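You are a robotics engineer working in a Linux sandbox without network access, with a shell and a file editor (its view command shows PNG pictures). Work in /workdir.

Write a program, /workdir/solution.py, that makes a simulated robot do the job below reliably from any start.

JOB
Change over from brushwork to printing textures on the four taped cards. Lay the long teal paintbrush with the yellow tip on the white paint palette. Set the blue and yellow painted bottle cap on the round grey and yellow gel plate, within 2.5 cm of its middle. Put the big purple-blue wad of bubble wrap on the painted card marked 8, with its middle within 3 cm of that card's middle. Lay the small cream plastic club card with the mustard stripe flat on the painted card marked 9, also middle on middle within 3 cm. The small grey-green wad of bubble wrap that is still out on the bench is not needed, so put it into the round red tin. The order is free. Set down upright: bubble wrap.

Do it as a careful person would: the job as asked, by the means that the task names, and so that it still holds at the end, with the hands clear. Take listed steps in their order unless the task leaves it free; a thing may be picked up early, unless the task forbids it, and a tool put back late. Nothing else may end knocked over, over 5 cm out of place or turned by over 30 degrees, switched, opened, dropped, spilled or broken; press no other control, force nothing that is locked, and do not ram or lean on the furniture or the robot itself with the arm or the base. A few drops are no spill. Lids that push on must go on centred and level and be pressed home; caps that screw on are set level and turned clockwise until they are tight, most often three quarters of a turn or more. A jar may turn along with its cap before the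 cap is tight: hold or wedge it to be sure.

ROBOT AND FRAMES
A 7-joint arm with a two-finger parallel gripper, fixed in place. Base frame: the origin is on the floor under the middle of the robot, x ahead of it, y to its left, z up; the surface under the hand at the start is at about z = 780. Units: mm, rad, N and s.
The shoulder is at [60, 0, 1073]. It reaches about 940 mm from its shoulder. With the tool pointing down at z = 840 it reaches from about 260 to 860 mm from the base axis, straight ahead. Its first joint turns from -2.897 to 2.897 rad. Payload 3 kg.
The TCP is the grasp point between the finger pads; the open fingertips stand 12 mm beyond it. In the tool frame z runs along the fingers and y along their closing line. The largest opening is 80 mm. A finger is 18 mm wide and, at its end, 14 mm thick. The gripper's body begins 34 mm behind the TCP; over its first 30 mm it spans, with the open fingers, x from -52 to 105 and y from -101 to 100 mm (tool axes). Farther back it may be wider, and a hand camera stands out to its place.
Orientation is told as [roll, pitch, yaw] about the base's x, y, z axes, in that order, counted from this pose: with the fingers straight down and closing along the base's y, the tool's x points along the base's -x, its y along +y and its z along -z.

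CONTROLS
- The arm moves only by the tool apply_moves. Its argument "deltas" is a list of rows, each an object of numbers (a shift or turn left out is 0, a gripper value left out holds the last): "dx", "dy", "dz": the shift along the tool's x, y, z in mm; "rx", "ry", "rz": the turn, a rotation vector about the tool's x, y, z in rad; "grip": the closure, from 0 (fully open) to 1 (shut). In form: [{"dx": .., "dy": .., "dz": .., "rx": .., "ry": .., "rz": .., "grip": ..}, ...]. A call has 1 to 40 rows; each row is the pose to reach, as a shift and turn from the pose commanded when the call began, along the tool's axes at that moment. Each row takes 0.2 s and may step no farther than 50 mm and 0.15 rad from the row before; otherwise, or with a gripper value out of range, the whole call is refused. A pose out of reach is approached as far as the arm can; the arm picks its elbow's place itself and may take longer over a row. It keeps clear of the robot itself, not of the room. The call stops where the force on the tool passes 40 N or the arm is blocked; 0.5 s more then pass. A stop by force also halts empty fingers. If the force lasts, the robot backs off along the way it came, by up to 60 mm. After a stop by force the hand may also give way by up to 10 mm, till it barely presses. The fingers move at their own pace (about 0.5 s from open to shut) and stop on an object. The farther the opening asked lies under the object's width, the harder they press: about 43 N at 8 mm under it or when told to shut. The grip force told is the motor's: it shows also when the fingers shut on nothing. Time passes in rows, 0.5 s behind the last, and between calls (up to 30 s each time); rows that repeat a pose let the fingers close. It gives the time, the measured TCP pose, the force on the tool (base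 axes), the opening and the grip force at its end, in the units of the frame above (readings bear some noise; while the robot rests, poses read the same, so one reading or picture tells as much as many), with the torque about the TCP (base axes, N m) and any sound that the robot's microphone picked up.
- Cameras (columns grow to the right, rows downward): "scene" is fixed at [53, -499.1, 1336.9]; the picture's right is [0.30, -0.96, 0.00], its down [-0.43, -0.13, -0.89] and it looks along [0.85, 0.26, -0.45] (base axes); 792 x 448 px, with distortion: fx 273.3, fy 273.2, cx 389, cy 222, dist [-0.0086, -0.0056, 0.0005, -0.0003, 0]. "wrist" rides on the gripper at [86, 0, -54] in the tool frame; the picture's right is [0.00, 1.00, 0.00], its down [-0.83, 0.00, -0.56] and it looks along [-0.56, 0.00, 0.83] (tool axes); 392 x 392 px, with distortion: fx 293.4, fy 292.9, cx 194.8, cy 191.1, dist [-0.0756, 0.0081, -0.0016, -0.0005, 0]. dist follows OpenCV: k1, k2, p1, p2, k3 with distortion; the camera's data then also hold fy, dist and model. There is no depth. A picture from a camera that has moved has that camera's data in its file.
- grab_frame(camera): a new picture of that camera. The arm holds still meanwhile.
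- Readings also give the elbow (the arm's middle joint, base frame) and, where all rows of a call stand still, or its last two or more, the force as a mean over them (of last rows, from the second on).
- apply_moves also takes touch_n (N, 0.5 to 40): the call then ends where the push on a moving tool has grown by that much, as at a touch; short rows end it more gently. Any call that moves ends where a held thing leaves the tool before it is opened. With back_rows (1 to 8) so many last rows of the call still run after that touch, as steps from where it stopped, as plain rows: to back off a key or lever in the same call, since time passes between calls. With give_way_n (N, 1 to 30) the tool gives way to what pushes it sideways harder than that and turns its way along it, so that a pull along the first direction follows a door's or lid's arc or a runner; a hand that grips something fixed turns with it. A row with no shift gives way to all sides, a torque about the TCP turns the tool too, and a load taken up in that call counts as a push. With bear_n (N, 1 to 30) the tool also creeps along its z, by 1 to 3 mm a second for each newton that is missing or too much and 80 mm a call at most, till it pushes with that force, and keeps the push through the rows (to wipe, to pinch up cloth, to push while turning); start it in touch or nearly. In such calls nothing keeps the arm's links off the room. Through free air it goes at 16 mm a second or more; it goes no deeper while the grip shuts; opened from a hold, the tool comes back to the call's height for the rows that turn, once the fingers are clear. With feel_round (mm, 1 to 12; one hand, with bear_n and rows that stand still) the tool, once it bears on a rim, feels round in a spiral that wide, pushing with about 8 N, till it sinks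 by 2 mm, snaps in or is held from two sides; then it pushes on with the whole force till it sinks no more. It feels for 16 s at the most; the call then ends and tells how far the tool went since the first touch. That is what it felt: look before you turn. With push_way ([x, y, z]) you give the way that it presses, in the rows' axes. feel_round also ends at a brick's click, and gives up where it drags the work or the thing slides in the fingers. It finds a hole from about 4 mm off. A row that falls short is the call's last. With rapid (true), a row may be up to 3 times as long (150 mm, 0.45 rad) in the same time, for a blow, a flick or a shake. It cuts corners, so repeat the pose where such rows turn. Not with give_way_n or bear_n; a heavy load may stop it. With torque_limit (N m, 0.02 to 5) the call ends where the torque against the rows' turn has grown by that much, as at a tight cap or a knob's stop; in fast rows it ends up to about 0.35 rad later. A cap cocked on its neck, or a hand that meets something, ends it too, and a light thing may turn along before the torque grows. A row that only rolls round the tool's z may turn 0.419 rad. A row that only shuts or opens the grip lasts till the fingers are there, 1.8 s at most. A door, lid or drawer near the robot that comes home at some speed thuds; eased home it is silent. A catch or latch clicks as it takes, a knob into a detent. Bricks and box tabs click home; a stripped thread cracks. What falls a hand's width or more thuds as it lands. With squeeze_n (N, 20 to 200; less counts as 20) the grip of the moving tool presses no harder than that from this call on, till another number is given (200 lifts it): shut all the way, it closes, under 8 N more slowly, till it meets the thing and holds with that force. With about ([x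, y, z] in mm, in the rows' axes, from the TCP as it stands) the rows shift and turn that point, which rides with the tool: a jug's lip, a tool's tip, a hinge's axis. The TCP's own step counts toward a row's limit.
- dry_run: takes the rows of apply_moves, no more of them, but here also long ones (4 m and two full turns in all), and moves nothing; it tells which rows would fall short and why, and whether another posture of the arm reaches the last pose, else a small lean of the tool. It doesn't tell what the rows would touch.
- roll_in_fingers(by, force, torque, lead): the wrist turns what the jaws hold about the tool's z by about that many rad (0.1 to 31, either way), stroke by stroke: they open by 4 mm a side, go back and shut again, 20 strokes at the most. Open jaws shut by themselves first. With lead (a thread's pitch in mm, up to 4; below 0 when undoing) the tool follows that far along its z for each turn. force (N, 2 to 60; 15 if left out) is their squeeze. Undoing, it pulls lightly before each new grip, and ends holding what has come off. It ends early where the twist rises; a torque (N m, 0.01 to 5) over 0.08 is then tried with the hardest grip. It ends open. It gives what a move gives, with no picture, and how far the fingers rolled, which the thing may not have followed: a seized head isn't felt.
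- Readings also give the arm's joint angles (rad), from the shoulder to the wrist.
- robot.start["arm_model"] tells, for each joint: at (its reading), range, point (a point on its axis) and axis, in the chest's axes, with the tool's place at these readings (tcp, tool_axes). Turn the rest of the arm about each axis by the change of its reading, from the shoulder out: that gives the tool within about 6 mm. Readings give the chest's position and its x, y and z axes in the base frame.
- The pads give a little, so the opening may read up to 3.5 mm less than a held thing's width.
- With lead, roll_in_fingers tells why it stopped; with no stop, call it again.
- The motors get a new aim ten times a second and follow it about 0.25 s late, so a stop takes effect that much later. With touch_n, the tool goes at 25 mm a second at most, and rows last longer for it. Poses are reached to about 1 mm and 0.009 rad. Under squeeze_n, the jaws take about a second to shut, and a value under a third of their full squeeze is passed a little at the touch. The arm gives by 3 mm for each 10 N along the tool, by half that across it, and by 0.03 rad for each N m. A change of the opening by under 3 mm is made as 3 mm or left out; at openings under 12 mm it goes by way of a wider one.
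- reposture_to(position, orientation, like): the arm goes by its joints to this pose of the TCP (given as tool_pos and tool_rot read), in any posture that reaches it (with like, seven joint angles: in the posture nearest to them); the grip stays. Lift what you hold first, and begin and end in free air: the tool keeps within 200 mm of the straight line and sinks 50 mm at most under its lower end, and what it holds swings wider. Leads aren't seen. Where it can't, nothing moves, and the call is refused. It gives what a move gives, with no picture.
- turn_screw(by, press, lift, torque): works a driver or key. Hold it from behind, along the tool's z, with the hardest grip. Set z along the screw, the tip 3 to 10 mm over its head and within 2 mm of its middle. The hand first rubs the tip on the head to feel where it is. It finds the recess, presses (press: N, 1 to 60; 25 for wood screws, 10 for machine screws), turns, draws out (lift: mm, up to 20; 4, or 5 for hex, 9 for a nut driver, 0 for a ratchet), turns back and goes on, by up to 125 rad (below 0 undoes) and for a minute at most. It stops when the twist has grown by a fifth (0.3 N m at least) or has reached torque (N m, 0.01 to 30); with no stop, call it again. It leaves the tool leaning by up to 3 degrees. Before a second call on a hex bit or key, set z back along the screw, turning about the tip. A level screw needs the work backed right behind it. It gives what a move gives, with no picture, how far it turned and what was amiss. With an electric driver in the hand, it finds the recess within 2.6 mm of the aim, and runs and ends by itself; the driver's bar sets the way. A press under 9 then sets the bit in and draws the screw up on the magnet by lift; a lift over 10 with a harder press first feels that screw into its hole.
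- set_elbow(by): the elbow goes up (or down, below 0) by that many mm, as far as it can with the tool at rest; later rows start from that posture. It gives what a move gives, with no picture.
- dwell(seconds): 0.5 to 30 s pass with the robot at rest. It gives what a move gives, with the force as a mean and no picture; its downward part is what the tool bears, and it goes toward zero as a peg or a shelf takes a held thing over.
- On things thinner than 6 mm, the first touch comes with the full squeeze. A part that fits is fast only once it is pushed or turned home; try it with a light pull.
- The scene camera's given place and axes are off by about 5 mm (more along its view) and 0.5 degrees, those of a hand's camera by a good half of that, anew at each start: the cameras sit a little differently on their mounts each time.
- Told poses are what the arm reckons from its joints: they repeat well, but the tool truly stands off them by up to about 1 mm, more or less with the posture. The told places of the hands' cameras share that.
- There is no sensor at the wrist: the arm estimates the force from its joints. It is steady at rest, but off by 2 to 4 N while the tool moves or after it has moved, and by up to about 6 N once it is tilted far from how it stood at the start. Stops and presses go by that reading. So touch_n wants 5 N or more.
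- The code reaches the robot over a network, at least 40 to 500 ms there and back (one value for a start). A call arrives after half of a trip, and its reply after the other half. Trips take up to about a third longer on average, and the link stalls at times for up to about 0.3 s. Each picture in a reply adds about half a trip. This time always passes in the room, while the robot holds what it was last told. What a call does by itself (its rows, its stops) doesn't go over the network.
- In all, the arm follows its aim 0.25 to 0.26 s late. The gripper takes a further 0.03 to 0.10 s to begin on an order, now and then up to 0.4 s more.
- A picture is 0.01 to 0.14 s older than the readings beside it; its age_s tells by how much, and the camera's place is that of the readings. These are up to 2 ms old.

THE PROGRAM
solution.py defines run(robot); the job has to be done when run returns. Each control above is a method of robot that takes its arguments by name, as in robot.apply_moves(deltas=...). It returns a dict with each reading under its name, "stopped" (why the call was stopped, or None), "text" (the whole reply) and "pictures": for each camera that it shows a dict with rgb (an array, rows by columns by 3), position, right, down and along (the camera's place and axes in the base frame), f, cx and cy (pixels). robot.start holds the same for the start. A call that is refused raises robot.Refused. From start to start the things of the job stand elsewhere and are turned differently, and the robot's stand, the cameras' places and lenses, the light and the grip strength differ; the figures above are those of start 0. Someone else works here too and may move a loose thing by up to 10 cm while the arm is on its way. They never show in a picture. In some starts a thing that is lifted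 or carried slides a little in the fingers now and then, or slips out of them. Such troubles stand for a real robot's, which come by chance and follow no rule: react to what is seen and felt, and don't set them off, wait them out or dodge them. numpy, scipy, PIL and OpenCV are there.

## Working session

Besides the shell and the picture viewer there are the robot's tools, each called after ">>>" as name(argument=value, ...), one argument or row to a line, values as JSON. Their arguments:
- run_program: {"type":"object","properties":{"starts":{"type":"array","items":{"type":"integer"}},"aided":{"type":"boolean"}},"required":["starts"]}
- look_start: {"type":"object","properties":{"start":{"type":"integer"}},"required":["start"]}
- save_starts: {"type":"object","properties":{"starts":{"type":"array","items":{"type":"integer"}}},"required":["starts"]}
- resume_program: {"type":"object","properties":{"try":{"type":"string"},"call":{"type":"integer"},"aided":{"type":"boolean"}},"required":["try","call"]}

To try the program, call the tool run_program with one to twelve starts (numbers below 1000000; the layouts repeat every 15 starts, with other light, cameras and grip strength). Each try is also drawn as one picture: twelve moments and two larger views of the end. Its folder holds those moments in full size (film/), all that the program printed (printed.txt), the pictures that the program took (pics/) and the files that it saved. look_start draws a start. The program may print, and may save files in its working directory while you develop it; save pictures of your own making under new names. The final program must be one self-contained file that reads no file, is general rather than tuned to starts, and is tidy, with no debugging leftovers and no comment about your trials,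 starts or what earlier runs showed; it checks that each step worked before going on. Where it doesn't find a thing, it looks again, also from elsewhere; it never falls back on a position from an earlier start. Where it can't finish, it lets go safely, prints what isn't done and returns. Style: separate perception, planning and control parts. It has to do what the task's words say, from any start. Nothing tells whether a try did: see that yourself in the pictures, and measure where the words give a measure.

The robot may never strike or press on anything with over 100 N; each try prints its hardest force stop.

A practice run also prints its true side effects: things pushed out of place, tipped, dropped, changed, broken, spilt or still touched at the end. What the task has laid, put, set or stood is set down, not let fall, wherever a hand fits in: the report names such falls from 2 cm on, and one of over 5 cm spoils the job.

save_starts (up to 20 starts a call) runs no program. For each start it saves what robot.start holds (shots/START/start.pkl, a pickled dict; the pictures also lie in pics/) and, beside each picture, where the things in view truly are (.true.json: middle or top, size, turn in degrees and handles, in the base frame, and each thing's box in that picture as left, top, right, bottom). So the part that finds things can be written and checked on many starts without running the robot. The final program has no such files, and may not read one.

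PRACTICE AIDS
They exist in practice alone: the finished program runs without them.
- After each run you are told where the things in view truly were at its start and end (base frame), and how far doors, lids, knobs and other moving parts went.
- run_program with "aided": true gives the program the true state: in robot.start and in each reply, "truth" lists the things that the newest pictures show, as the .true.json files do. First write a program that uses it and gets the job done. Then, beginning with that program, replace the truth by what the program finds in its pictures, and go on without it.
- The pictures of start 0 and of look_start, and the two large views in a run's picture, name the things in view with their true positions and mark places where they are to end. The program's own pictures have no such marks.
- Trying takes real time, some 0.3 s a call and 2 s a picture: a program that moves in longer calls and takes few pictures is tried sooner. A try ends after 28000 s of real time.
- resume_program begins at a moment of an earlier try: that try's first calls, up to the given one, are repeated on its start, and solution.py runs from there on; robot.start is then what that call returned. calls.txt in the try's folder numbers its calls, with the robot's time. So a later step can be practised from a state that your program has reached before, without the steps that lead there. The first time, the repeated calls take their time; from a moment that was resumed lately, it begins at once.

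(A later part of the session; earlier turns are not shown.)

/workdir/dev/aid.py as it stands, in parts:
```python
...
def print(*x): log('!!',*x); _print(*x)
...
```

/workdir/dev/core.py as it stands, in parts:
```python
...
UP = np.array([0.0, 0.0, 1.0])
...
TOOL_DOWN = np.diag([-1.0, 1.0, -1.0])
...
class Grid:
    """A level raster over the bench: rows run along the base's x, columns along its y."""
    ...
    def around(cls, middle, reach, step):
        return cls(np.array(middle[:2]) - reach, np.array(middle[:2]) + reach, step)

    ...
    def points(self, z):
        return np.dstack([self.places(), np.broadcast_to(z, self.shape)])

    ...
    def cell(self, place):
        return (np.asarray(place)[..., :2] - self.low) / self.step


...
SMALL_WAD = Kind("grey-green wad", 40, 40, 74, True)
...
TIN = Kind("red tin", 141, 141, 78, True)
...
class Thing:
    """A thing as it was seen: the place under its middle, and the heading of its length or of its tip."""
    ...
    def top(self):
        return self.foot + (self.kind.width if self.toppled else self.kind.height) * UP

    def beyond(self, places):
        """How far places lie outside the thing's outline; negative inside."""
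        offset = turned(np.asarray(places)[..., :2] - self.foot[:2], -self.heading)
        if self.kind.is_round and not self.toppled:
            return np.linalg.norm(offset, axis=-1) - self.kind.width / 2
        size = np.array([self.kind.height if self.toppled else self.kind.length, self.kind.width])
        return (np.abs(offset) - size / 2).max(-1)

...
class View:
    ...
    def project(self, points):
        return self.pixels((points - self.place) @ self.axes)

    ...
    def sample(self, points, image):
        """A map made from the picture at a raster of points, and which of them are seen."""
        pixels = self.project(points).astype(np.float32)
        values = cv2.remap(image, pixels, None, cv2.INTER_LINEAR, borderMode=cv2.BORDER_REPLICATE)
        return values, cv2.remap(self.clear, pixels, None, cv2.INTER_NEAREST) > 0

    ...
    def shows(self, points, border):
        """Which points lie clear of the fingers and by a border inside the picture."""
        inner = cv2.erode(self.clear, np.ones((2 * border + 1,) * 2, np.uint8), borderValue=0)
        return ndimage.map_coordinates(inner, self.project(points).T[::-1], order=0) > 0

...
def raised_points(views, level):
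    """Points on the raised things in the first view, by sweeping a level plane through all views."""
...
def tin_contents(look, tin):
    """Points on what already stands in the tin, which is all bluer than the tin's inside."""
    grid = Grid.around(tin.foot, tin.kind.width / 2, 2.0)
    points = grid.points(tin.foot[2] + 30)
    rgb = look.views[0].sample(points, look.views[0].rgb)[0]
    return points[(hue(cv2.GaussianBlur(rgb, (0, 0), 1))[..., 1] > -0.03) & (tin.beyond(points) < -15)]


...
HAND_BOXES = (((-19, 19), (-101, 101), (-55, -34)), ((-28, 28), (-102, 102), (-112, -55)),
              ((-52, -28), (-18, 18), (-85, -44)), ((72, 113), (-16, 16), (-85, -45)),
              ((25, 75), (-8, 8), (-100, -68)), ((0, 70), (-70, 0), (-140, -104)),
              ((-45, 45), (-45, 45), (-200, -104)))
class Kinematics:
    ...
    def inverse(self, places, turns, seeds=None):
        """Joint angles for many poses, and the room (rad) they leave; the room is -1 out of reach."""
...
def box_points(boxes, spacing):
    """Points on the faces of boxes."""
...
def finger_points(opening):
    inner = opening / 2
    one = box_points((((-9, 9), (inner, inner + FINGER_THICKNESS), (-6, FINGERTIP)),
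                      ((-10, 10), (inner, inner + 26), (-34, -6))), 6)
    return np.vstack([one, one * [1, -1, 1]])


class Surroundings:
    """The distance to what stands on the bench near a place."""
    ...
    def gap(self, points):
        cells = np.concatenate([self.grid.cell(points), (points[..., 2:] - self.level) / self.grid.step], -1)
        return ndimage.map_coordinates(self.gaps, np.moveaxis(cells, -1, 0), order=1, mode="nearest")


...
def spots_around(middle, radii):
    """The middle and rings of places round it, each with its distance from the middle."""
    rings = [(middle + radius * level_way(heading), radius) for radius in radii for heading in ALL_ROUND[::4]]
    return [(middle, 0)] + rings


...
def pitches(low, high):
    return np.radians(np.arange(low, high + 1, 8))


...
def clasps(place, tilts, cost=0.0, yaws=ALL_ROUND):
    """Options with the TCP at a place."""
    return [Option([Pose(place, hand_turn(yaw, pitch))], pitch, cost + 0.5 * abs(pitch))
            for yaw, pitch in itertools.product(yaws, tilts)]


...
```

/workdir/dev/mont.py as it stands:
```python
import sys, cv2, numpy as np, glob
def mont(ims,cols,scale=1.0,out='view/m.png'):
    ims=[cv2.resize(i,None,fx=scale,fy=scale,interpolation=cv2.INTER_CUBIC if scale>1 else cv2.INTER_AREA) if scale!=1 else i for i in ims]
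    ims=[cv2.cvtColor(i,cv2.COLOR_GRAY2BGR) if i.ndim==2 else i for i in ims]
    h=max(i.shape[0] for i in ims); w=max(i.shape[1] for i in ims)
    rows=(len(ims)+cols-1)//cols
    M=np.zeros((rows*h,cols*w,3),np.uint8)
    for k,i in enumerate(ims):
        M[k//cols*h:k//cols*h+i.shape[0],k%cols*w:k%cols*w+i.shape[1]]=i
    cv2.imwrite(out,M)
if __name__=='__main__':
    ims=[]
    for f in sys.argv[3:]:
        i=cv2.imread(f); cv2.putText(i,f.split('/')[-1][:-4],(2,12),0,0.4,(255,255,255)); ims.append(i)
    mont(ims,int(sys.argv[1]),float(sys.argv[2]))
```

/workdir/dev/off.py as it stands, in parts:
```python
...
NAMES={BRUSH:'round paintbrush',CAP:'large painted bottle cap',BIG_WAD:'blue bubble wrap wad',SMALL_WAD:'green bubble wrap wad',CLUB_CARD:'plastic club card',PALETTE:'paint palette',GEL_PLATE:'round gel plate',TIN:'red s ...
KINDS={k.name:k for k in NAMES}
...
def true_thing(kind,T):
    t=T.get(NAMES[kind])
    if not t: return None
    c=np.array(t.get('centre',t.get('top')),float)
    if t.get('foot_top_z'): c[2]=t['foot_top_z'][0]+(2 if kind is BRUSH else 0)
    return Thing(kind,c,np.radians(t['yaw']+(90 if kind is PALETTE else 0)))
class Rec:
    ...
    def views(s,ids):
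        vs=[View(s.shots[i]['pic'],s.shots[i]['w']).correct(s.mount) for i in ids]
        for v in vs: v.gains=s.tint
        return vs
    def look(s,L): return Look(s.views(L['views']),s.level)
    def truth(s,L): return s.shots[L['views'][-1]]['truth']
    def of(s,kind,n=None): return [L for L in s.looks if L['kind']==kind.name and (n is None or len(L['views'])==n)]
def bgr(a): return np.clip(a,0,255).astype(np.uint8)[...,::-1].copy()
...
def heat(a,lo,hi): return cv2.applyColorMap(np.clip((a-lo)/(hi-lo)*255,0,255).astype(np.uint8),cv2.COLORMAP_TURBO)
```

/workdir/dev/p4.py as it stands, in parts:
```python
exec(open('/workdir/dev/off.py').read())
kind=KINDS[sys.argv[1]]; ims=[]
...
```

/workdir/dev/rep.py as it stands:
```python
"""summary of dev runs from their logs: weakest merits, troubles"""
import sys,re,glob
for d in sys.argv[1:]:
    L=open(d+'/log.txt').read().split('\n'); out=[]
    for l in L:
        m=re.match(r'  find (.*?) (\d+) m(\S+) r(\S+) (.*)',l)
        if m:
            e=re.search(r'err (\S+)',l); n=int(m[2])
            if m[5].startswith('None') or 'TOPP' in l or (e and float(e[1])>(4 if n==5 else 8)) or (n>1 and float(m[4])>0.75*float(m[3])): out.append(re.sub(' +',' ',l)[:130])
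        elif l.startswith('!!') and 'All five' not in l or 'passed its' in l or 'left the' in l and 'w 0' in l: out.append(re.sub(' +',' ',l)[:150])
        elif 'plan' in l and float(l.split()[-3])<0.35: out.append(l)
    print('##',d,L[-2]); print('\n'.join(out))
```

>>> run_program(
  starts=[54,55,56,57,58,59],
  aided=true,
)

```text
start 54: the program ran to its end; ended at 699 s after 335 calls; force stops 0; side effects: none; picture: runs/022_start54/film.png
truly, at the start (base frame, mm): round paintbrush middle [732.0, 42.0, 787.0], turned 75.0 degrees; paint palette middle [725.0, 196.0, 788.0], turned -89.0 degrees; large painted bottle cap middle [377.0, 206.0, 784.0], turned 141.0 degrees; round gel plate middle [874.0, 215.0, 784.0], turned -90.0 degrees; blue bubble wrap wad middle [577.0, 127.0, 823.0], turned -165.0 degrees; number 8 card top [875.0, 43.0, 782.0], turned -90.0 degrees; green bubble wrap wad middle [495.0, 148.0, 817.0], turned 105.0 degrees; red scrap tin middle [405.0, -256.0, 819.0], turned 7.0 degrees; plastic club card middle [430.0, 87.0, 797.0], turned -90.0 degrees; number 9 card top [778.0, -112.0, 782.0], turned -90.0 degrees; black marker middle [603.0, 252.0, 788.0], turned -137.0 degrees
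truly, at the end (base frame, mm): round paintbrush middle [725.0, 198.0, 798.0], turned 1.0 degrees; paint palette middle [725.0, 196.0, 788.0], turned -89.0 degrees; large painted bottle cap middle [868.0, 215.0, 791.0], turned -8.0 degrees; round gel plate middle [874.0, 215.0, 784.0], turned -90.0 degrees; blue bubble wrap wad middle [872.0, 43.0, 825.0], turned -176.0 degrees; number 8 card top [875.0, 43.0, 782.0], turned -90.0 degrees; green bubble wrap wad middle [396.0, -275.0, 821.0], turned 14.0 degrees; red scrap tin middle [405.0, -256.0, 819.0], turned 7.0 degrees; plastic club card middle [779.0, -110.0, 783.0], turned 90.0 degrees; number 9 card top [778.0, -112.0, 782.0], turned -90.0 degrees; water mister pump middle [886.0, -259.0, 915.0], slid to -0.0 (shut 0.0, open 6.0); water mister middle [885.0, -259.0, 842.0], turned 110.0 degrees; centre tape strip middle [826.0, -38.0, 782.0], turned -90.0 degrees; painted card sheet middle [821.0, -44.0, 782.0], turned -90.0 degrees; middle tape strip middle [849.0, -34.0, 782.0], turned -90.0 degrees; right tape strip middle [840.0, -184.0, 782.0], turned -90.0 degrees
truly, parts that move: pliers handle turns from 0 (shut) to 40 (open) degrees: 4.4 at the start, 4.4 to 4.4 on the way, 4.4 at the end; punch button slides from 0 (shut) to 4 (open) mm: -0 at the start, -0 to -0 on the way, -0 at the end; date stamp handle slides from 0 (shut) to 12 (open) mm: -0 at the start, -0 to -0 on the way, -0 at the end; water mister pump slides from 0 (shut) to 6 (open) mm: -0 at the start, -0 to -0 on the way, -0 at the end
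All five things were seen in their places.

start 55: the program ran to its end; ended at 1916 s after 1315 calls; force stops 0; side effects: paint cap tipped; paint cap was dropped, not set down; picture: runs/022_start55/film.png
truly, at the start (base frame, mm): round paintbrush middle [732.0, 42.0, 787.0], turned 75.0 degrees; paint palette middle [725.0, 197.0, 788.0], turned -89.0 degrees; large painted bottle cap middle [332.0, 199.0, 784.0], turned -145.0 degrees; round gel plate middle [874.0, 215.0, 784.0], turned -90.0 degrees; blue bubble wrap wad middle [530.0, -121.0, 823.0], turned 171.0 degrees; number 8 card top [875.0, 43.0, 782.0], turned -90.0 degrees; green bubble wrap wad middle [423.0, 231.0, 817.0], turned -95.0 degrees; red scrap tin middle [362.0, -204.0, 819.0], turned -132.0 degrees; plastic club card middle [430.0, 87.0, 797.0], turned -90.0 degrees; number 9 card top [778.0, -112.0, 782.0], turned -90.0 degrees
truly, at the end (base frame, mm): paint palette middle [725.0, 197.0, 788.0], turned -89.0 degrees; round gel plate middle [874.0, 215.0, 784.0], turned -90.0 degrees; blue bubble wrap wad middle [874.0, 44.0, 825.0], turned 103.0 degrees; number 8 card top [875.0, 43.0, 782.0], turned -90.0 degrees; green bubble wrap wad middle [370.0, -175.0, 821.0], turned 137.0 degrees; red scrap tin middle [362.0, -204.0, 819.0], turned -132.0 degrees; plastic club card middle [781.0, -109.0, 783.0], turned 90.0 degrees; number 9 card top [778.0, -112.0, 782.0], turned -90.0 degrees; water mister pump middle [886.0, -259.0, 915.0], slid to -0.0 (shut 0.0, open 6.0); water mister middle [886.0, -259.0, 842.0], turned 110.0 degrees; right tape strip middle [840.0, -184.0, 782.0], turned -90.0 degrees; blue paper offcut middle [831.0, -286.0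, 782.0], its own corners [[774.0, -255.0, 782.0], [773.0, -323.0, 782.0], [886.0, -323.0, 782.0], [881.0, -230.0, 782.0]], 100% lying open; short flat brush middle [821.0, -304.0, 785.0], turned -158.0 degrees; wooden spool middle [944.0, -268.0, 799.0], turned 25.0 degrees; centre tape strip middle [826.0, -38.0, 782.0], turned -90.0 degrees; wooden spool middle [969.0, -261.0, 800.0], turned -92.0 degrees
truly, parts that move: pliers handle turns from 0 (shut) to 40 (open) degrees: 4.4 at the start, 4.4 to 4.4 on the way, 4.4 at the end; punch button slides from 0 (shut) to 4 (open) mm: -0 at the start, -0 to -0 on the way, -0 at the end; water mister pump slides from 0 (shut) to 6 (open) mm: -0 at the start, -0 to -0 on the way, -0 at the end; date stamp handle slides from 0 (shut) to 12 (open) mm: -0 at the start, -0 to -0 on the way, -0 at the end
grey-green wad: it slipped out of the fingers
bottle cap: it slipped out of the fingers
bottle cap: the bottle cap was not found
bottle cap: the bottle cap was not found
bottle cap: the bottle cap was not found
bottle cap: the bottle cap was not found
bottle cap: the bottle cap was not found
bottle cap: the bottle cap was not found
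bottle cap: the bottle cap was not found
bottle cap: the bottle cap was not found
Not done: the bottle cap to the gel plate, since the bottle cap was not found.

start 56: the program ran to its end; ended at 598 s after 336 calls; force stops 0; side effects: none; picture: runs/022_start56/film.png
truly, at the start (base frame, mm): round paintbrush middle [682.0, 192.0, 787.0], turned 75.0 degrees; paint palette middle [675.0, 346.0, 788.0], turned -89.0 degrees; large painted bottle cap middle [378.0, 128.0, 784.0], turned 141.0 degrees; round gel plate middle [824.0, 365.0, 784.0], turned -90.0 degrees; blue bubble wrap wad middle [509.0, 274.0, 823.0], turned 21.0 degrees; number 8 card top [825.0, 193.0, 782.0], turned -90.0 degrees; green bubble wrap wad middle [260.0, 417.0, 817.0], turned -171.0 degrees; red scrap tin middle [379.0, -170.0, 819.0], turned -148.0 degrees; plastic club card middle [380.0, 237.0, 797.0], turned -90.0 degrees; number 9 card top [728.0, 38.0, 782.0], turned -90.0 degrees; teal pliers middle [471.0, 167.0, 784.0], turned -105.0 degrees; pliers handle middle [487.0, 182.0, 784.0], turned to 4.4 degrees (shut 0.0, open 40.0); purple stencil middle [342.0, -210.0, 845.0], turned -131.0 degrees
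truly, at the end (base frame, mm): round paintbrush middle [676.0, 347.0, 798.0], turned -179.0 degrees; paint palette middle [675.0, 346.0, 788.0], turned -89.0 degrees; large painted bottle cap middle [816.0, 362.0, 791.0], turned 82.0 degrees; round gel plate middle [824.0, 365.0, 784.0], turned -90.0 degrees; blue bubble wrap wad middle [828.0, 196.0, 825.0], turned 14.0 degrees; number 8 card top [825.0, 193.0, 782.0], turned -90.0 degrees; green bubble wrap wad middle [379.0, -155.0, 821.0], turned 91.0 degrees; red scrap tin middle [379.0, -170.0, 819.0], turned -148.0 degrees; plastic club card middle [729.0, 36.0, 783.0], turned 90.0 degrees; number 9 card top [728.0, 38.0, 782.0], turned -90.0 degrees; water mister pump middle [836.0, -109.0, 915.0], slid to -0.0 (shut 0.0, open 6.0); water mister middle [836.0, -109.0, 842.0], turned 110.0 degrees; centre tape strip middle [776.0, 112.0, 782.0], turned -90.0 degrees; right tape strip middle [790.0, -34.0, 782.0], turned -90.0 degrees; painted card sheet middle [771.0, 106.0, 782.0], turned -90.0 degrees; middle tape strip middle [799.0, 116.0, 782.0], turned -90.0 degrees
truly, parts that move: pliers handle turns from 0 (shut) to 40 (open) degrees: 4.4 at the start, 4.4 to 4.4 on the way, 4.4 at the end; punch button slides from 0 (shut) to 4 (open) mm: -0 at the start, -0 to -0 on the way, -0 at the end; water mister pump slides from 0 (shut) to 6 (open) mm: -0 at the start, -0 to -0 on the way, -0 at the end; date stamp handle slides from 0 (shut) to 12 (open) mm: -0 at the start, -0 to -0 on the way, -0 at the end
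All five things were seen in their places.

start 57: the program ran to its end; ended at 650 s after 364 calls; force stops 0; side effects: none; picture: runs/022_start57/film.png
truly, at the start (base frame, mm): round paintbrush middle [682.0, 92.0, 787.0], turned 75.0 degrees; paint palette middle [675.0, 247.0, 788.0], turned -89.0 degrees; large painted bottle cap middle [327.0, 222.0, 784.0], turned 148.0 degrees; round gel plate middle [824.0, 265.0, 784.0], turned -90.0 degrees; blue bubble wrap wad middle [524.0, 143.0, 823.0], turned 158.0 degrees; number 8 card top [825.0, 93.0, 782.0], turned -90.0 degrees; green bubble wrap wad middle [303.0, 430.0, 817.0], turned 130.0 degrees; red scrap tin middle [425.0, -84.0, 819.0], turned -118.0 degrees; plastic club card middle [380.0, 137.0, 797.0], turned -90.0 degrees; number 9 card top [728.0, -62.0, 782.0], turned -90.0 degrees; purple stencil middle [413.0, -137.0, 845.0], turned -101.0 degrees; grey bubble wrap wad middle [464.0, -100.0, 821.0], turned -112.0 degrees; teal pliers middle [471.0, 67.0, 784.0], turned -105.0 degrees; pliers handle middle [487.0, 82.0, 784.0], turned to 4.4 degrees (shut 0.0, open 40.0); bottom tape strip middle [688.0, 13.0, 783.0], turned -90.0 degrees
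truly, at the end (base frame, mm): round paintbrush middle [676.0, 246.0, 798.0], turned -179.0 degrees; paint palette middle [675.0, 247.0, 788.0], turned -89.0 degrees; large painted bottle cap middle [826.0, 264.0, 791.0], turned -72.0 degrees; round gel plate middle [824.0, 265.0, 784.0], turned -90.0 degrees; blue bubble wrap wad middle [830.0, 95.0, 825.0], turned 175.0 degrees; number 8 card top [825.0, 93.0, 782.0], turned -90.0 degrees; green bubble wrap wad middle [413.0, -61.0, 821.0], turned 57.0 degrees; red scrap tin middle [425.0, -84.0, 819.0], turned -118.0 degrees; plastic club card middle [731.0, -66.0, 783.0], turned 90.0 degrees; number 9 card top [728.0, -62.0, 782.0], turned -90.0 degrees; water mister pump middle [836.0, -209.0, 915.0], slid to -0.0 (shut 0.0, open 6.0); water mister middle [836.0, -209.0, 842.0], turned 110.0 degrees; right tape strip middle [790.0, -134.0, 782.0], turned -90.0 degrees; centre tape strip middle [776.0, 12.0, 782.0], turned -90.0 degrees; middle tape strip middle [799.0, 16.0, 782.0], turned -90.0 degrees; painted card sheet middle [771.0, 6.0, 782.0], turned -90.0 degrees
truly, parts that move: pliers handle turns from 0 (shut) to 40 (open) degrees: 4.4 at the start, 4.4 to 4.4 on the way, 4.4 at the end; punch button slides from 0 (shut) to 4 (open) mm: -0 at the start, -0 to -0 on the way, -0 at the end; water mister pump slides from 0 (shut) to 6 (open) mm: -0 at the start, -0 to -0 on the way, -0 at the end; date stamp handle slides from 0 (shut) to 12 (open) mm: -0 at the start, -0 to -0 on the way, -0 at the end; brayer roller turns from 0 (shut) to 360 (open) degrees: -0.1 at the start, -0.1 to -0.1 on the way, -0.1 at the end
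club card: the club card is no longer seen where it stood
All five things were seen in their places.

start 58: the program ran to its end; ended at 656 s after 363 calls; force stops 0; side effects: none; picture: runs/022_start58/film.png
truly, at the start (base frame, mm): round paintbrush middle [632.0, 92.0, 787.0], turned 75.0 degrees; paint palette middle [625.0, 247.0, 788.0], turned -89.0 degrees; large painted bottle cap middle [358.0, 426.0, 784.0], turned -177.0 degrees; round gel plate middle [774.0, 265.0, 784.0], turned -90.0 degrees; blue bubble wrap wad middle [404.0, -13.0, 823.0], turned 138.0 degrees; number 8 card top [775.0, 93.0, 782.0], turned -90.0 degrees; green bubble wrap wad middle [217.0, 268.0, 817.0], turned 114.0 degrees; red scrap tin middle [380.0, -201.0, 819.0], turned -120.0 degrees; plastic club card middle [330.0, 137.0, 797.0], turned -90.0 degrees; number 9 card top [678.0, -62.0, 782.0], turned -90.0 degrees; black marker middle [503.0, 302.0, 788.0], turned -137.0 degrees; ochre paint tube cap middle [563.0, 360.0, 799.0], turned 118.0 degrees; pliers handle middle [437.0, 82.0, 784.0], turned to 4.4 degrees (shut 0.0, open 40.0); teal pliers middle [421.0, 67.0, 784.0], turned -105.0 degrees; white paper scrap middle [554.0, 404.0, 780.0], its own corners [[520.0, 409.0, 780.0], [528.0, 344.0, 780.0], [583.0, 420.0, 780.0], [583.0, 447.0, 780.0]], 100% lying open; black ink pad lid middle [543.0, 476.0, 794.0], turned -138.0 degrees
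truly, at the end (base frame, mm): round paintbrush middle [624.0, 248.0, 798.0], turned 13.0 degrees; paint palette middle [625.0, 247.0, 788.0], turned -89.0 degrees; large painted bottle cap middle [775.0, 267.0, 791.0], turned -47.0 degrees; round gel plate middle [774.0, 266.0, 784.0], turned -90.0 degrees; blue bubble wrap wad middle [792.0, 98.0, 825.0], turned -83.0 degrees; number 8 card top [775.0, 93.0, 782.0], turned -90.0 degrees; green bubble wrap wad middle [372.0, -176.0, 821.0], turned -168.0 degrees; red scrap tin middle [380.0, -201.0, 819.0], turned -120.0 degrees; plastic club card middle [678.0, -66.0, 783.0], turned 90.0 degrees; number 9 card top [678.0, -62.0, 782.0], turned -90.0 degrees; water mister pump middle [786.0, -209.0, 915.0], slid to -0.0 (shut 0.0, open 6.0); water mister middle [786.0, -209.0, 842.0], turned 110.0 degrees; right tape strip middle [740.0, -134.0, 782.0], turned -90.0 degrees; wooden spool middle [844.0, -218.0, 799.0], turned 25.0 degrees; blue paper offcut middle [731.0, -236.0, 782.0], its own corners [[674.0, -205.0, 782.0], [673.0, -273.0, 782.0], [786.0, -273.0, 782.0], [781.0, -180.0, 782.0]], 100% lying open; short flat brush middle [721.0, -254.0, 785.0], turned -158.0 degrees
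truly, parts that move: pliers handle turns from 0 (shut) to 40 (open) degrees: 4.4 at the start, 4.4 to 4.4 on the way, 4.4 at the end; punch button slides from 0 (shut) to 4 (open) mm: -0 at the start, -0 to -0 on the way, -0 at the end; water mister pump slides from 0 (shut) to 6 (open) mm: -0 at the start, -0 to -0 on the way, -0 at the end; front art card turns from 0 (shut) to -138 (open) degrees: 0 at the start, 0 to 0 on the way, 0 at the end; brayer roller turns from 0 (shut) to 360 (open) degrees: -0.1 at the start, -0.1 to -0.1 on the way, -0.1 at the end; date stamp handle slides from 0 (shut) to 12 (open) mm: -0 at the start, -0 to -0 on the way, -0 at the end
club card: the club card is no longer seen where it stood
All five things were seen in their places.

start 59: the program ran to its end; ended at 695 s after 381 calls; force stops 0; side effects: none; picture: runs/022_start59/film.png
truly, at the start (base frame, mm): round paintbrush middle [682.0, 192.0, 787.0], turned 75.0 degrees; paint palette middle [675.0, 346.0, 788.0], turned -89.0 degrees; large painted bottle cap middle [409.0, 168.0, 784.0], turned 94.0 degrees; round gel plate middle [824.0, 365.0, 784.0], turned -90.0 degrees; blue bubble wrap wad middle [412.0, 366.0, 823.0], turned -114.0 degrees; number 8 card top [825.0, 193.0, 782.0], turned -90.0 degrees; green bubble wrap wad middle [457.0, 582.0, 817.0], turned -31.0 degrees; red scrap tin middle [423.0, -24.0, 819.0], turned -79.0 degrees; plastic club card middle [380.0, 237.0, 797.0], turned -90.0 degrees; number 9 card top [728.0, 38.0, 782.0], turned -90.0 degrees; washi tape roll middle [380.0, 250.0, 788.0], turned -90.0 degrees
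truly, at the end (base frame, mm): round paintbrush middle [674.0, 345.0, 798.0], turned 1.0 degrees; paint palette middle [675.0, 346.0, 788.0], turned -89.0 degrees; large painted bottle cap middle [814.0, 363.0, 791.0], turned -92.0 degrees; round gel plate middle [824.0, 365.0, 784.0], turned -90.0 degrees; blue bubble wrap wad middle [812.0, 193.0, 825.0], turned -1.0 degrees; number 8 card top [825.0, 193.0, 782.0], turned -90.0 degrees; green bubble wrap wad middle [410.0, -23.0, 821.0], turned -98.0 degrees; red scrap tin middle [423.0, -24.0, 819.0], turned -79.0 degrees; plastic club card middle [725.0, 35.0, 783.0], turned 91.0 degrees; number 9 card top [728.0, 38.0, 782.0], turned -90.0 degrees; water mister pump middle [836.0, -109.0, 915.0], slid to -0.0 (shut 0.0, open 6.0); water mister middle [836.0, -109.0, 842.0], turned 110.0 degrees; centre tape strip middle [776.0, 112.0, 782.0], turned -90.0 degrees; right tape strip middle [790.0, -34.0, 782.0], turned -90.0 degrees; painted card sheet middle [771.0, 106.0, 782.0], turned -90.0 degrees; middle tape strip middle [799.0, 116.0, 782.0], turned -90.0 degrees
truly, parts that move: pliers handle turns from 0 (shut) to 40 (open) degrees: 9.5 at the start, 9.5 to 9.5 on the way, 9.5 at the end; punch button slides from 0 (shut) to 4 (open) mm: -0 at the start, -0 to -0 on the way, -0 at the end; water mister pump slides from 0 (shut) to 6 (open) mm: -0 at the start, -0 to -0 on the way, -0 at the end; date stamp handle slides from 0 (shut) to 12 (open) mm: -0 at the start, -0 to -0 on the way, -0 at the end
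purple-blue wad: the fingers did not close on it
All five things were seen in their places.
```

```bash
cd /workdir && grep -B7 -A8 "slipped out" runs/022_start55/log.txt | cut -c1-170; python3 dev/rep.py runs/022_start5[46789]; for s in 57 58; do grep -B6 "^!! club" runs/022_start$s/log.txt | cut -c1-150; done;  awk '/== purple-blue/{f=1} /== bottle/{f=0} f' runs/022_start58/log.txt | cut -c1-150
```

```text
51 apply [425.4, 235.5, 833.2] [-0.  0.  0.] F [0.1, 0.7, 2.3] w 64.0 0.0 {'touch_n': 6}  
      * green[424.0, 234.0, 818.0] y-97.0 t1 was [423.0, 231.0, 817.0]
52 apply [425.5, 235.5, 833.3] [-0.  0.  0.] F [0.0, 0.7, 2.2] w 18.9 18.5 {'squeeze_n': 20}  
53 apply [425.5, 235.5, 833.3] [-0.  0.  0.] F [0.1, 0.7, 2.2] w 18.8 18.6 {'squeeze_n': 20}  
      * green[421.0, 232.0, 817.0] y-98.0 t1 was [424.0, 234.0, 818.0]
54 apply [425.5, 235.4, 893.5] [ 0. -0.  0.] F [0.6, 3.2, 0.9] w 2.9 0.0  stopped in row 6: the held thing left the tool; the commande 
55 apply [425.5, 235.4, 893.2] [-0.  0.  0.] F [0.6, 3.2, 0.9] w 45.6 0.0   
!! grey-green wad: it slipped out of the fingers
== grey-green wad cpu 92
  find red tin 5 m0.23 r-1.27 [ 364.  -201.2  781.6] 0  true [ 362. -204.  780.] -132 err 3.4 t4.3
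  find grey-green wad 5 m0.65 r0.21 [421.2 236.1 781.6] 0  true [421. 232. 780.] -96 err 4.1 t5.5
  options 166 185
  plan [421. 236. 834.] [ 0.  0. 30.] safety 1.00 cost 0.00
  plan [ 368. -178.  838.] [   0.    0. -110.] safety 0.21 cost 0.08
79 apply [421.6, 236.9, 918.8] [-0.   -0.01  0.52] F [-1.7, 1.7, 2.4] w 79.7 0.0   
  find grey-green wad 1 m0.63 r0.00 [416.9 233.5 781.6] 0  true [421. 232. 780.] -96 err 4.4 t1.6
--
233 apply [330.9, 201.0, 797.6] [0.   0.62 0.  ] F [1.5, 2.8, 3.0] w 29.5 20.4 {'squeeze_n': 25}  
      * large[332.0, 200.0, 845.0] y-145.0 t0 was [332.0, 201.0, 785.0]
234 apply [331.3, 200.6, 857.8] [0.   0.62 0.  ] F [1.7, 3.0, 1.7] w 29.5 20.2   
      * large[333.0, 200.0, 1019.0] y-145.0 t0 was [332.0, 200.0, 845.0]
      * round[730.0, 198.0, 798.0] y171.0 t1 was [730.0, 200.0, 798.0]
      * large[825.0, 196.0, 794.0] y-165.0 t143 was [333.0, 200.0, 1019.0]
236 repos [788.2, 241.4, 1011.4] [-0.02  0.62 -1.69] F [-0.3, -1.1, -0.8] w 3.4 0.1  the held thing left the tool; the commanded pose is now the  ['heard: thud']
!! bottle cap: it slipped out of the fingers
== bottle cap cpu 209
  find gel plate 5 m0.58 r-0.14 [875.8 214.5 781.6] -89  true [874. 215. 782.] -90 err 1.9 t2.5
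  find bottle cap 5 m0.19 r0.08 None true [825. 196. 778.] -165  t1.2
  find bottle cap 13 m0.20 r0.12 None true [825. 196. 778.] -165  t4.0
  find bottle cap 13 m0.21 r0.13 None true [825. 196. 778.] -165  t3.6
  find bottle cap 13 m0.25 r0.20 None true [825. 196. 778.] -165  t4.3
!! bottle cap: the bottle cap was not found
== bottle cap cpu 240
## runs/022_start54 end cpu 236
  plan [ 395. -275.  836.] [-0.  8. 50.] safety 0.10 cost 0.20
  plan [733.  44. 795.] [   0.    8. -105.] safety 0.10 cost 0.04
 find purple-blue wad 5 m0.57 r0.05 [873.4 47.5 780.2] 0 true [872. 43. 782.] -176 err 4.7 t3.9
 find purple-blue wad 5 m0.56 r0.09 [873.9 46.8 780.2] 0 true [872. 43. 782.] -176 err 4.3 t6.6
## runs/022_start56 end cpu 232
  plan [ 376. -159.  837.] [  0.  -8. -90.] safety 0.29 cost 0.35
## runs/022_start57 end cpu 246
  plan [415. -64. 835.] [  0.   0. -60.] safety 0.21 cost 0.06
 find club card 1 m0.09 r-0.41 None true [380. 137. 796.] -90 t0.4
!! club card: the club card is no longer seen where it stood
## runs/022_start58 end cpu 257
 find red tin 5 m0.33 r0.00 [ 383.5 -198.3 780.2] 0 true [ 380. -201. 780.] -120 err 4.4 t4.5
  plan [ 371. -178.  836.] [  0.   0. -50.] safety 0.00 cost 0.21
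 find red tin 5 m0.30 r-0.10 [ 383.5 -198.8 780.2] 0 true [ 380. -201. 780.] -120 err 4.1 t5.1
 find club card 1 m0.04 r-0.34 None true [330. 137. 796.] -90 t0.4
!! club card: the club card is no longer seen where it stood
## runs/022_start59 end cpu 261
  plan [398. -17. 836.] [ -0.  -8. -20.] safety 0.02 cost 0.25
!! purple-blue wad: the fingers did not close on it
  options 2 38
  plan [382. 178. 802.] [  28.    0. -180.] safety 1.00 cost 0.00
  plan [729. -81. 842.] [40.  0.  0.] safety 1.00 cost 0.00
251 apply [381.0, 178.0, 886.3] [ 0.49  0.   -3.14] F [0.7, -0.7, 1.3] w 79.5 0.0   
  find club card 1 m0.09 r-0.41 None true [380. 137. 796.] -90  t0.4
253 apply [380.9, 177.9, 886.2] [ 0.49  0.   -3.14] F [0.8, -1.1, 0.8] w 79.5 0.1   
!! club card: the club card is no longer seen where it stood
  options 2 54
  plan [330. 181. 803.] [  28.    0. -180.] safety 1.00 cost 0.00
  plan [679. -78. 843.] [40.  0.  0.] safety 1.00 cost 0.00
250 apply [330.0, 180.7, 888.2] [ 0.49 -0.   -3.14] F [0.8, -1.1, -0.2] w 80.0 0.1   
  find club card 1 m0.04 r-0.34 None true [330. 137. 796.] -90  t0.4
252 apply [329.8, 180.5, 888.4] [ 0.48 -0.   -3.14] F [1.1, -1.2, 0.2] w 80.0 0.2   
!! club card: the club card is no longer seen where it stood
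== purple-blue wad cpu 143
  find card marked 8 5 m0.65 r0.15 [776.2  95.9 780.2] -90  true [775.  93. 782.] -90 err 3.1 t3.5
  find purple-blue wad 5 m0.65 r0.08 [404.9  -9.9 780.2] 0  true [404. -13. 780.] 138 err 3.2 t6.5
  options 141 1768
  plan [405. -10. 833.] [   0.   -8. -160.] safety 0.96 cost 0.07
  plan [776.  96. 833.] [ 0. -8.  0.] safety 1.00 cost 0.07
147 apply [404.3, -9.4, 918.2] [ 0.   -0.14 -2.79] F [1.5, 0.1, -0.3] w 80.0 0.0   
  find purple-blue wad 1 m0.60 r0.00 [405.1 -11.5 780.2] 0  true [404. -13. 780.] 138 err 1.9 t2.6
149 apply [404.2, -9.5, 918.4] [ 0.   -0.14 -2.79] F [1.5, 0.2, -0.3] w 80.0 0.1   
150 apply [405.2, -10.0, 833.2] [ 0.   -0.14 -2.79] F [1.0, 0.3, -0.3] w 80.0 0.1 {'touch_n': 6}  
      * blue[391.0, -15.0, 824.0] y116.0 t1 was [404.0, -13.0, 823.0]
151 apply [405.2, -10.0, 832.9] [-0.   -0.14 -2.79] F [0.7, 0.4, -1.0] w 38.2 18.4 {'squeeze_n': 20}  
152 apply [405.2, -10.0, 832.9] [-0.   -0.14 -2.79] F [0.7, 0.3, -1.0] w 36.5 18.7 {'squeeze_n': 20}  
153 apply [405.2, -10.0, 832.9] [-0.   -0.14 -2.79] F [0.8, 0.2, -1.1] w 36.5 18.0 {'squeeze_n': 20}  
      * blue[391.0, -16.0, 884.0] y116.0 t1 was [391.0, -15.0, 824.0]
154 apply [405.1, -10.3, 892.5] [-0.   -0.14 -2.79] F [1.0, 0.0, -0.4] w 36.5 18.2   
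      * blue[390.0, -15.0, 1022.0] y116.0 t1 was [391.0, -16.0, 884.0]
      * blue[791.0, 95.0, 1020.0] y-83.0 t2 was [390.0, -15.0, 1022.0]
      * blue[791.0, 95.0, 908.0] y-83.0 t2 was [791.0, 95.0, 1020.0]
157 apply [776.2, 95.9, 917.5] [-0.   -0.14 -0.  ] F [1.3, -0.2, 0.6] w 35.2 19.9   
      * blue[791.0, 96.0, 832.0] y-83.0 t3 was [791.0, 95.0, 908.0]
158 apply [776.5, 96.1, 841.8] [ 0.   -0.14 -0.  ] F [1.3, 0.5, 0.3] w 35.2 20.7 {'touch_n': 7}  
      * blue[791.0, 96.0, 826.0] y-83.0 t3 was [791.0, 96.0, 832.0]
159 apply [776.4, 96.4, 835.6] [ 0.   -0.14  0.  ] F [0.5, 0.0, 0.6] w 35.2 19.6 {'touch_n': 5} stopped in row 13: the force on the tool changed by as
      * blue[792.0, 98.0, 825.0] y-83.0 t0 was [791.0, 96.0, 826.0]
160 apply [776.3, 96.5, 835.5] [ 0.   -0.14  0.  ] F [0.9, 0.1, -0.2] w 80.0 0.1   
161 apply [775.9, 96.4, 906.1] [ 0.   -0.14  0.  ] F [-0.4, -0.2, -1.0] w 80.0 0.0   
162 apply [775.8, 96.4, 905.8] [ 0.   -0.14  0.  ] F [-0.3, -0.1, -0.9] w 80.0 0.0   
  find purple-blue wad 5 m0.56 r0.10 [791.9 101.7 780.2] 0  true [792.  98. 782.] -83 err 3.7 t5.2
  find card marked 8 5 m0.36 r-0.77 [776.4  95.8 780.2] -90  true [775.  93. 782.] -90 err 3.2 t3.4
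```

```bash
cd /workdir && cat > dev/p5.py <<'E'
exec(open('/workdir/dev/off.py').read())
# crops of a thing in all shots from a call on
R=Rec(sys.argv[1]); kind=KINDS[sys.argv[2]]; c0,c1=int(sys.argv[3]),int(sys.argv[4]); half=int(sys.argv[5]); ims=[]
for i,s in enumerate(R.shots):
    t=s['truth'].get(NAMES[kind])
    if t and c0<=s['call']<=c1:
        v=R.views([i])[0]; p=np.array(t['centre'],float)
        if v.shows(p[None],10)[0]:
            c=v.project(p); im=cv2.resize(cv2.getRectSubPix(bgr(v.raw*v.gains),(2*half,2*half),(float(c[0]),float(c[1]))),(240,240),interpolation=cv2.INTER_CUBIC)
            cv2.putText(im,'%d t%d'%(s['call'],t['tilt']),(2,14),0,0.5,(255,255,255),1); ims.append(im)
mont(ims[:12],4,1)
E
python3 dev/p5.py runs/022_start55 "bottle cap" 236 330 35
```

```text
(no output)
```

View /workdir/view/m.png

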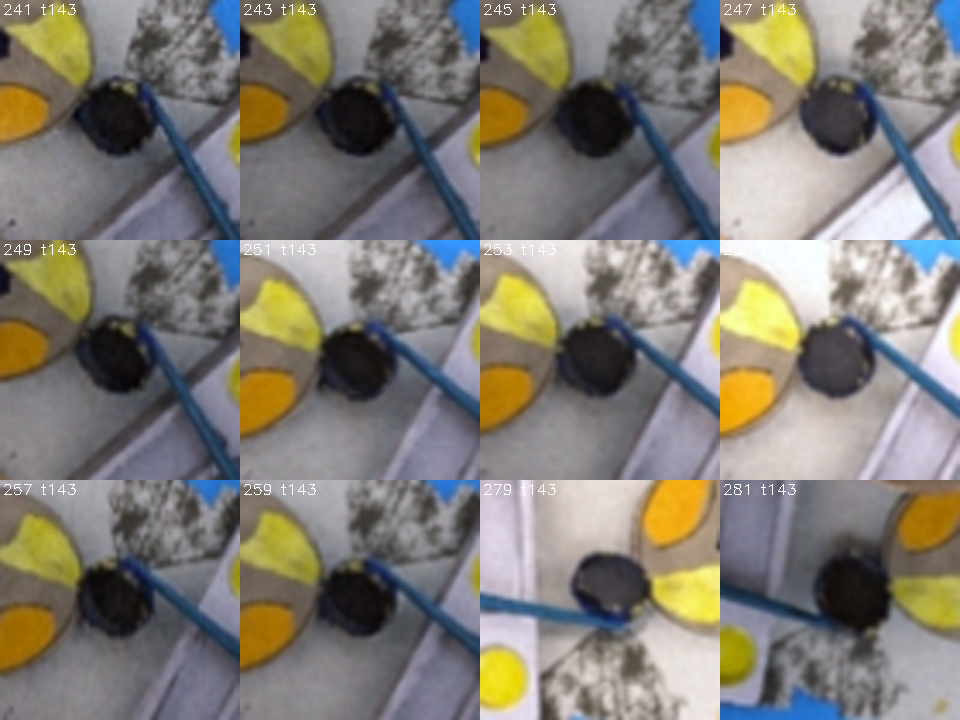

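```bash
cd /workdir && cat > dev/p6.py <<'E'
exec(open('/workdir/dev/off.py').read())
ims=[]
for d in sys.argv[1:]:
    r=Rec(d); L=r.of(TIN,5)[0]; look=r.look(L); T=r.truth(L)
    tin=Thing(TIN,L['thing'][0])
    things=[true_thing(k,T) for k in NAMES if k not in (SMALL_WAD,TIN) and NAMES[k] in T]
    pts=raised_points(look.views,r.level)
    for t in things: pts=pts[~((t.beyond(pts)<12)&(pts[:,2]<t.top[2]+14))]
    sur=Surroundings(Grid.around(tin.foot,240,3.0),r.level,np.vstack([pts,tin_contents(look,tin)]),things+[tin])
    opts=[o for spot,off in spots_around(tin.foot+2*UP,[12,24]) for o in clasps(spot+54*UP,pitches(-16,16))]
    places=np.array([o.poses[0].place for o in opts]); turns=np.array([o.poses[0].turn for o in opts])
    sp=lambda p: np.einsum("nij,pj->npi",turns,p)+places[:,None]
    body,fing=sp(box_points(HAND_BOXES,14)),sp(finger_points(46))
    bg=sur.gap(body).min(1); fg=sur.gap(fing).min(1); room=r.kin.inverse(places,turns)[1]
    ang=np.degrees(Rotation.from_matrix(turns@TOOL_DOWN).as_euler('xyz')); s=np.minimum((bg-3)/22,(fg+3)/15)
    print(d,tin.foot,T['purple stencil']['centre'],T['grey bubble wrap wad']['centre'])
    for i in sorted(np.flatnonzero(room>0.04),key=lambda i:-s[i])[:3]: print('  ',(places[i]-tin.foot).round(),ang[i].round(),'gap %.0f f %.0f room %.2f'%(bg[i],fg[i],room[i]),'at',(body[i][sur.gap(body[i]).argmin()]-tin.foot).round())
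    i=sorted(np.flatnonzero(room>0.04),key=lambda i:-s[i])[0]
    tops=(sur.gaps<0).sum(2)*3.; im=cv2.resize(heat(tops,0,150)[35:126,35:126],None,fx=3,fy=3,interpolation=cv2.INTER_NEAREST)
    for p in np.vstack([body[i][body[i][:,2]<r.level+135],fing[i]]): c=(sur.grid.cell(p)-35)*3+1; cv2.circle(im,(int(c[1]),int(c[0])),0,(255,255,255))
    g=Grid.around(tin.foot,136,1.0); ims+=[im,bgr(look.views[0].sample(g.points(r.level+78),look.views[0].rgb)[0]*1.5)]
mont(ims,4,1)
E
python3 dev/p6.py runs/022_start5[4-9]
```

```text
runs/022_start54 [ 406.66 -253.77  780.15] [455.0, -236.0, 845.0] [396.0, -215.0, 821.0]
   [ 9. -8. 56.] [ 0. -8.  0.] gap 7 f 3 room 0.39 at [-82.   8.  89.]
   [ 9.  8. 56.] [ -0.  -8. -10.] gap 7 f -0 room 0.35 at [-81.  18.  89.]
   [  2. -12.  56.] [ 0.  0. 40.] gap 7 f -1 room 0.43 at [ 26. -70.  90.]
runs/022_start55 [ 366.6  -202.37  781.59] [337.0, -252.0, 845.0] [396.0, -229.0, 821.0]
   [ 2. 12. 56.] [   0.    0. -130.] gap 9 f 5 room 0.20 at [ 63. -31.  90.]
   [ 2. 12. 56.] [   0.    0. -120.] gap 9 f 6 room 0.20 at [ 63. -31.  90.]
   [-6. 10. 56.] [   0.   -8. -120.] gap 8 f 4 room 0.14 at [-47.  61.  87.]
runs/022_start56 [ 381.99 -169.69  781.1 ] [342.0, -210.0, 845.0] [405.0, -203.0, 821.0]
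   [ 2. 12. 56.] [  0.  -8. -90.] gap 10 f 4 room 0.18 at [76. 35. 87.]
   [-6. 10. 56.] [  0.  -8. -90.] gap 9 f 4 room 0.16 at [68. 34. 87.]
   [-6. 10. 56.] [   0.   -8. -100.] gap 8 f 2 room 0.17 at [80. -6. 91.]
runs/022_start57 [426.8  -84.63 779.34] [413.0, -137.0, 845.0] [464.0, -100.0, 821.0]
   [ 2. 12. 56.] [  0.  -8. -60.] gap 9 f 4 room 0.21 at [-68. -16.  89.]
   [-11.   4.  56.] [  0.  -8. -60.] gap 9 f 3 room 0.18 at [-76.  -6.  87.]
   [-6. 10. 56.] [  0.  -8. -60.] gap 9 f 7 room 0.19 at [-76. -17.  89.]
runs/022_start58 [ 383.49 -198.32  780.2 ] [366.0, -253.0, 845.0] [419.0, -218.0, 821.0]
   [ 9.  8. 56.] [   0.    0. -140.] gap 15 f 5 room 0.17 at [-15.  66.  90.]
   [12.  0. 56.] [   0.    0. -140.] gap 15 f 3 room 0.19 at [ 30. -65. 111.]
   [12.  0. 56.] [   0.    0. -130.] gap 13 f 3 room 0.28 at [ 71. -24.  90.]
runs/022_start59 [420.75 -25.   780.44] [446.0, -73.0, 845.0] [463.0, -12.0, 821.0]
   [-6. 10. 56.] [  0.  16. -40.] gap 8 f 2 room 0.33 at [ 33. -46.  97.]
   [-11.   4.  56.] [  0.   8. -40.] gap 9 f 0 room 0.23 at [-61. -33.  92.]
   [-6. 10. 56.] [  0.   8. -40.] gap 9 f -0 room 0.25 at [-64. -37.  92.]
```

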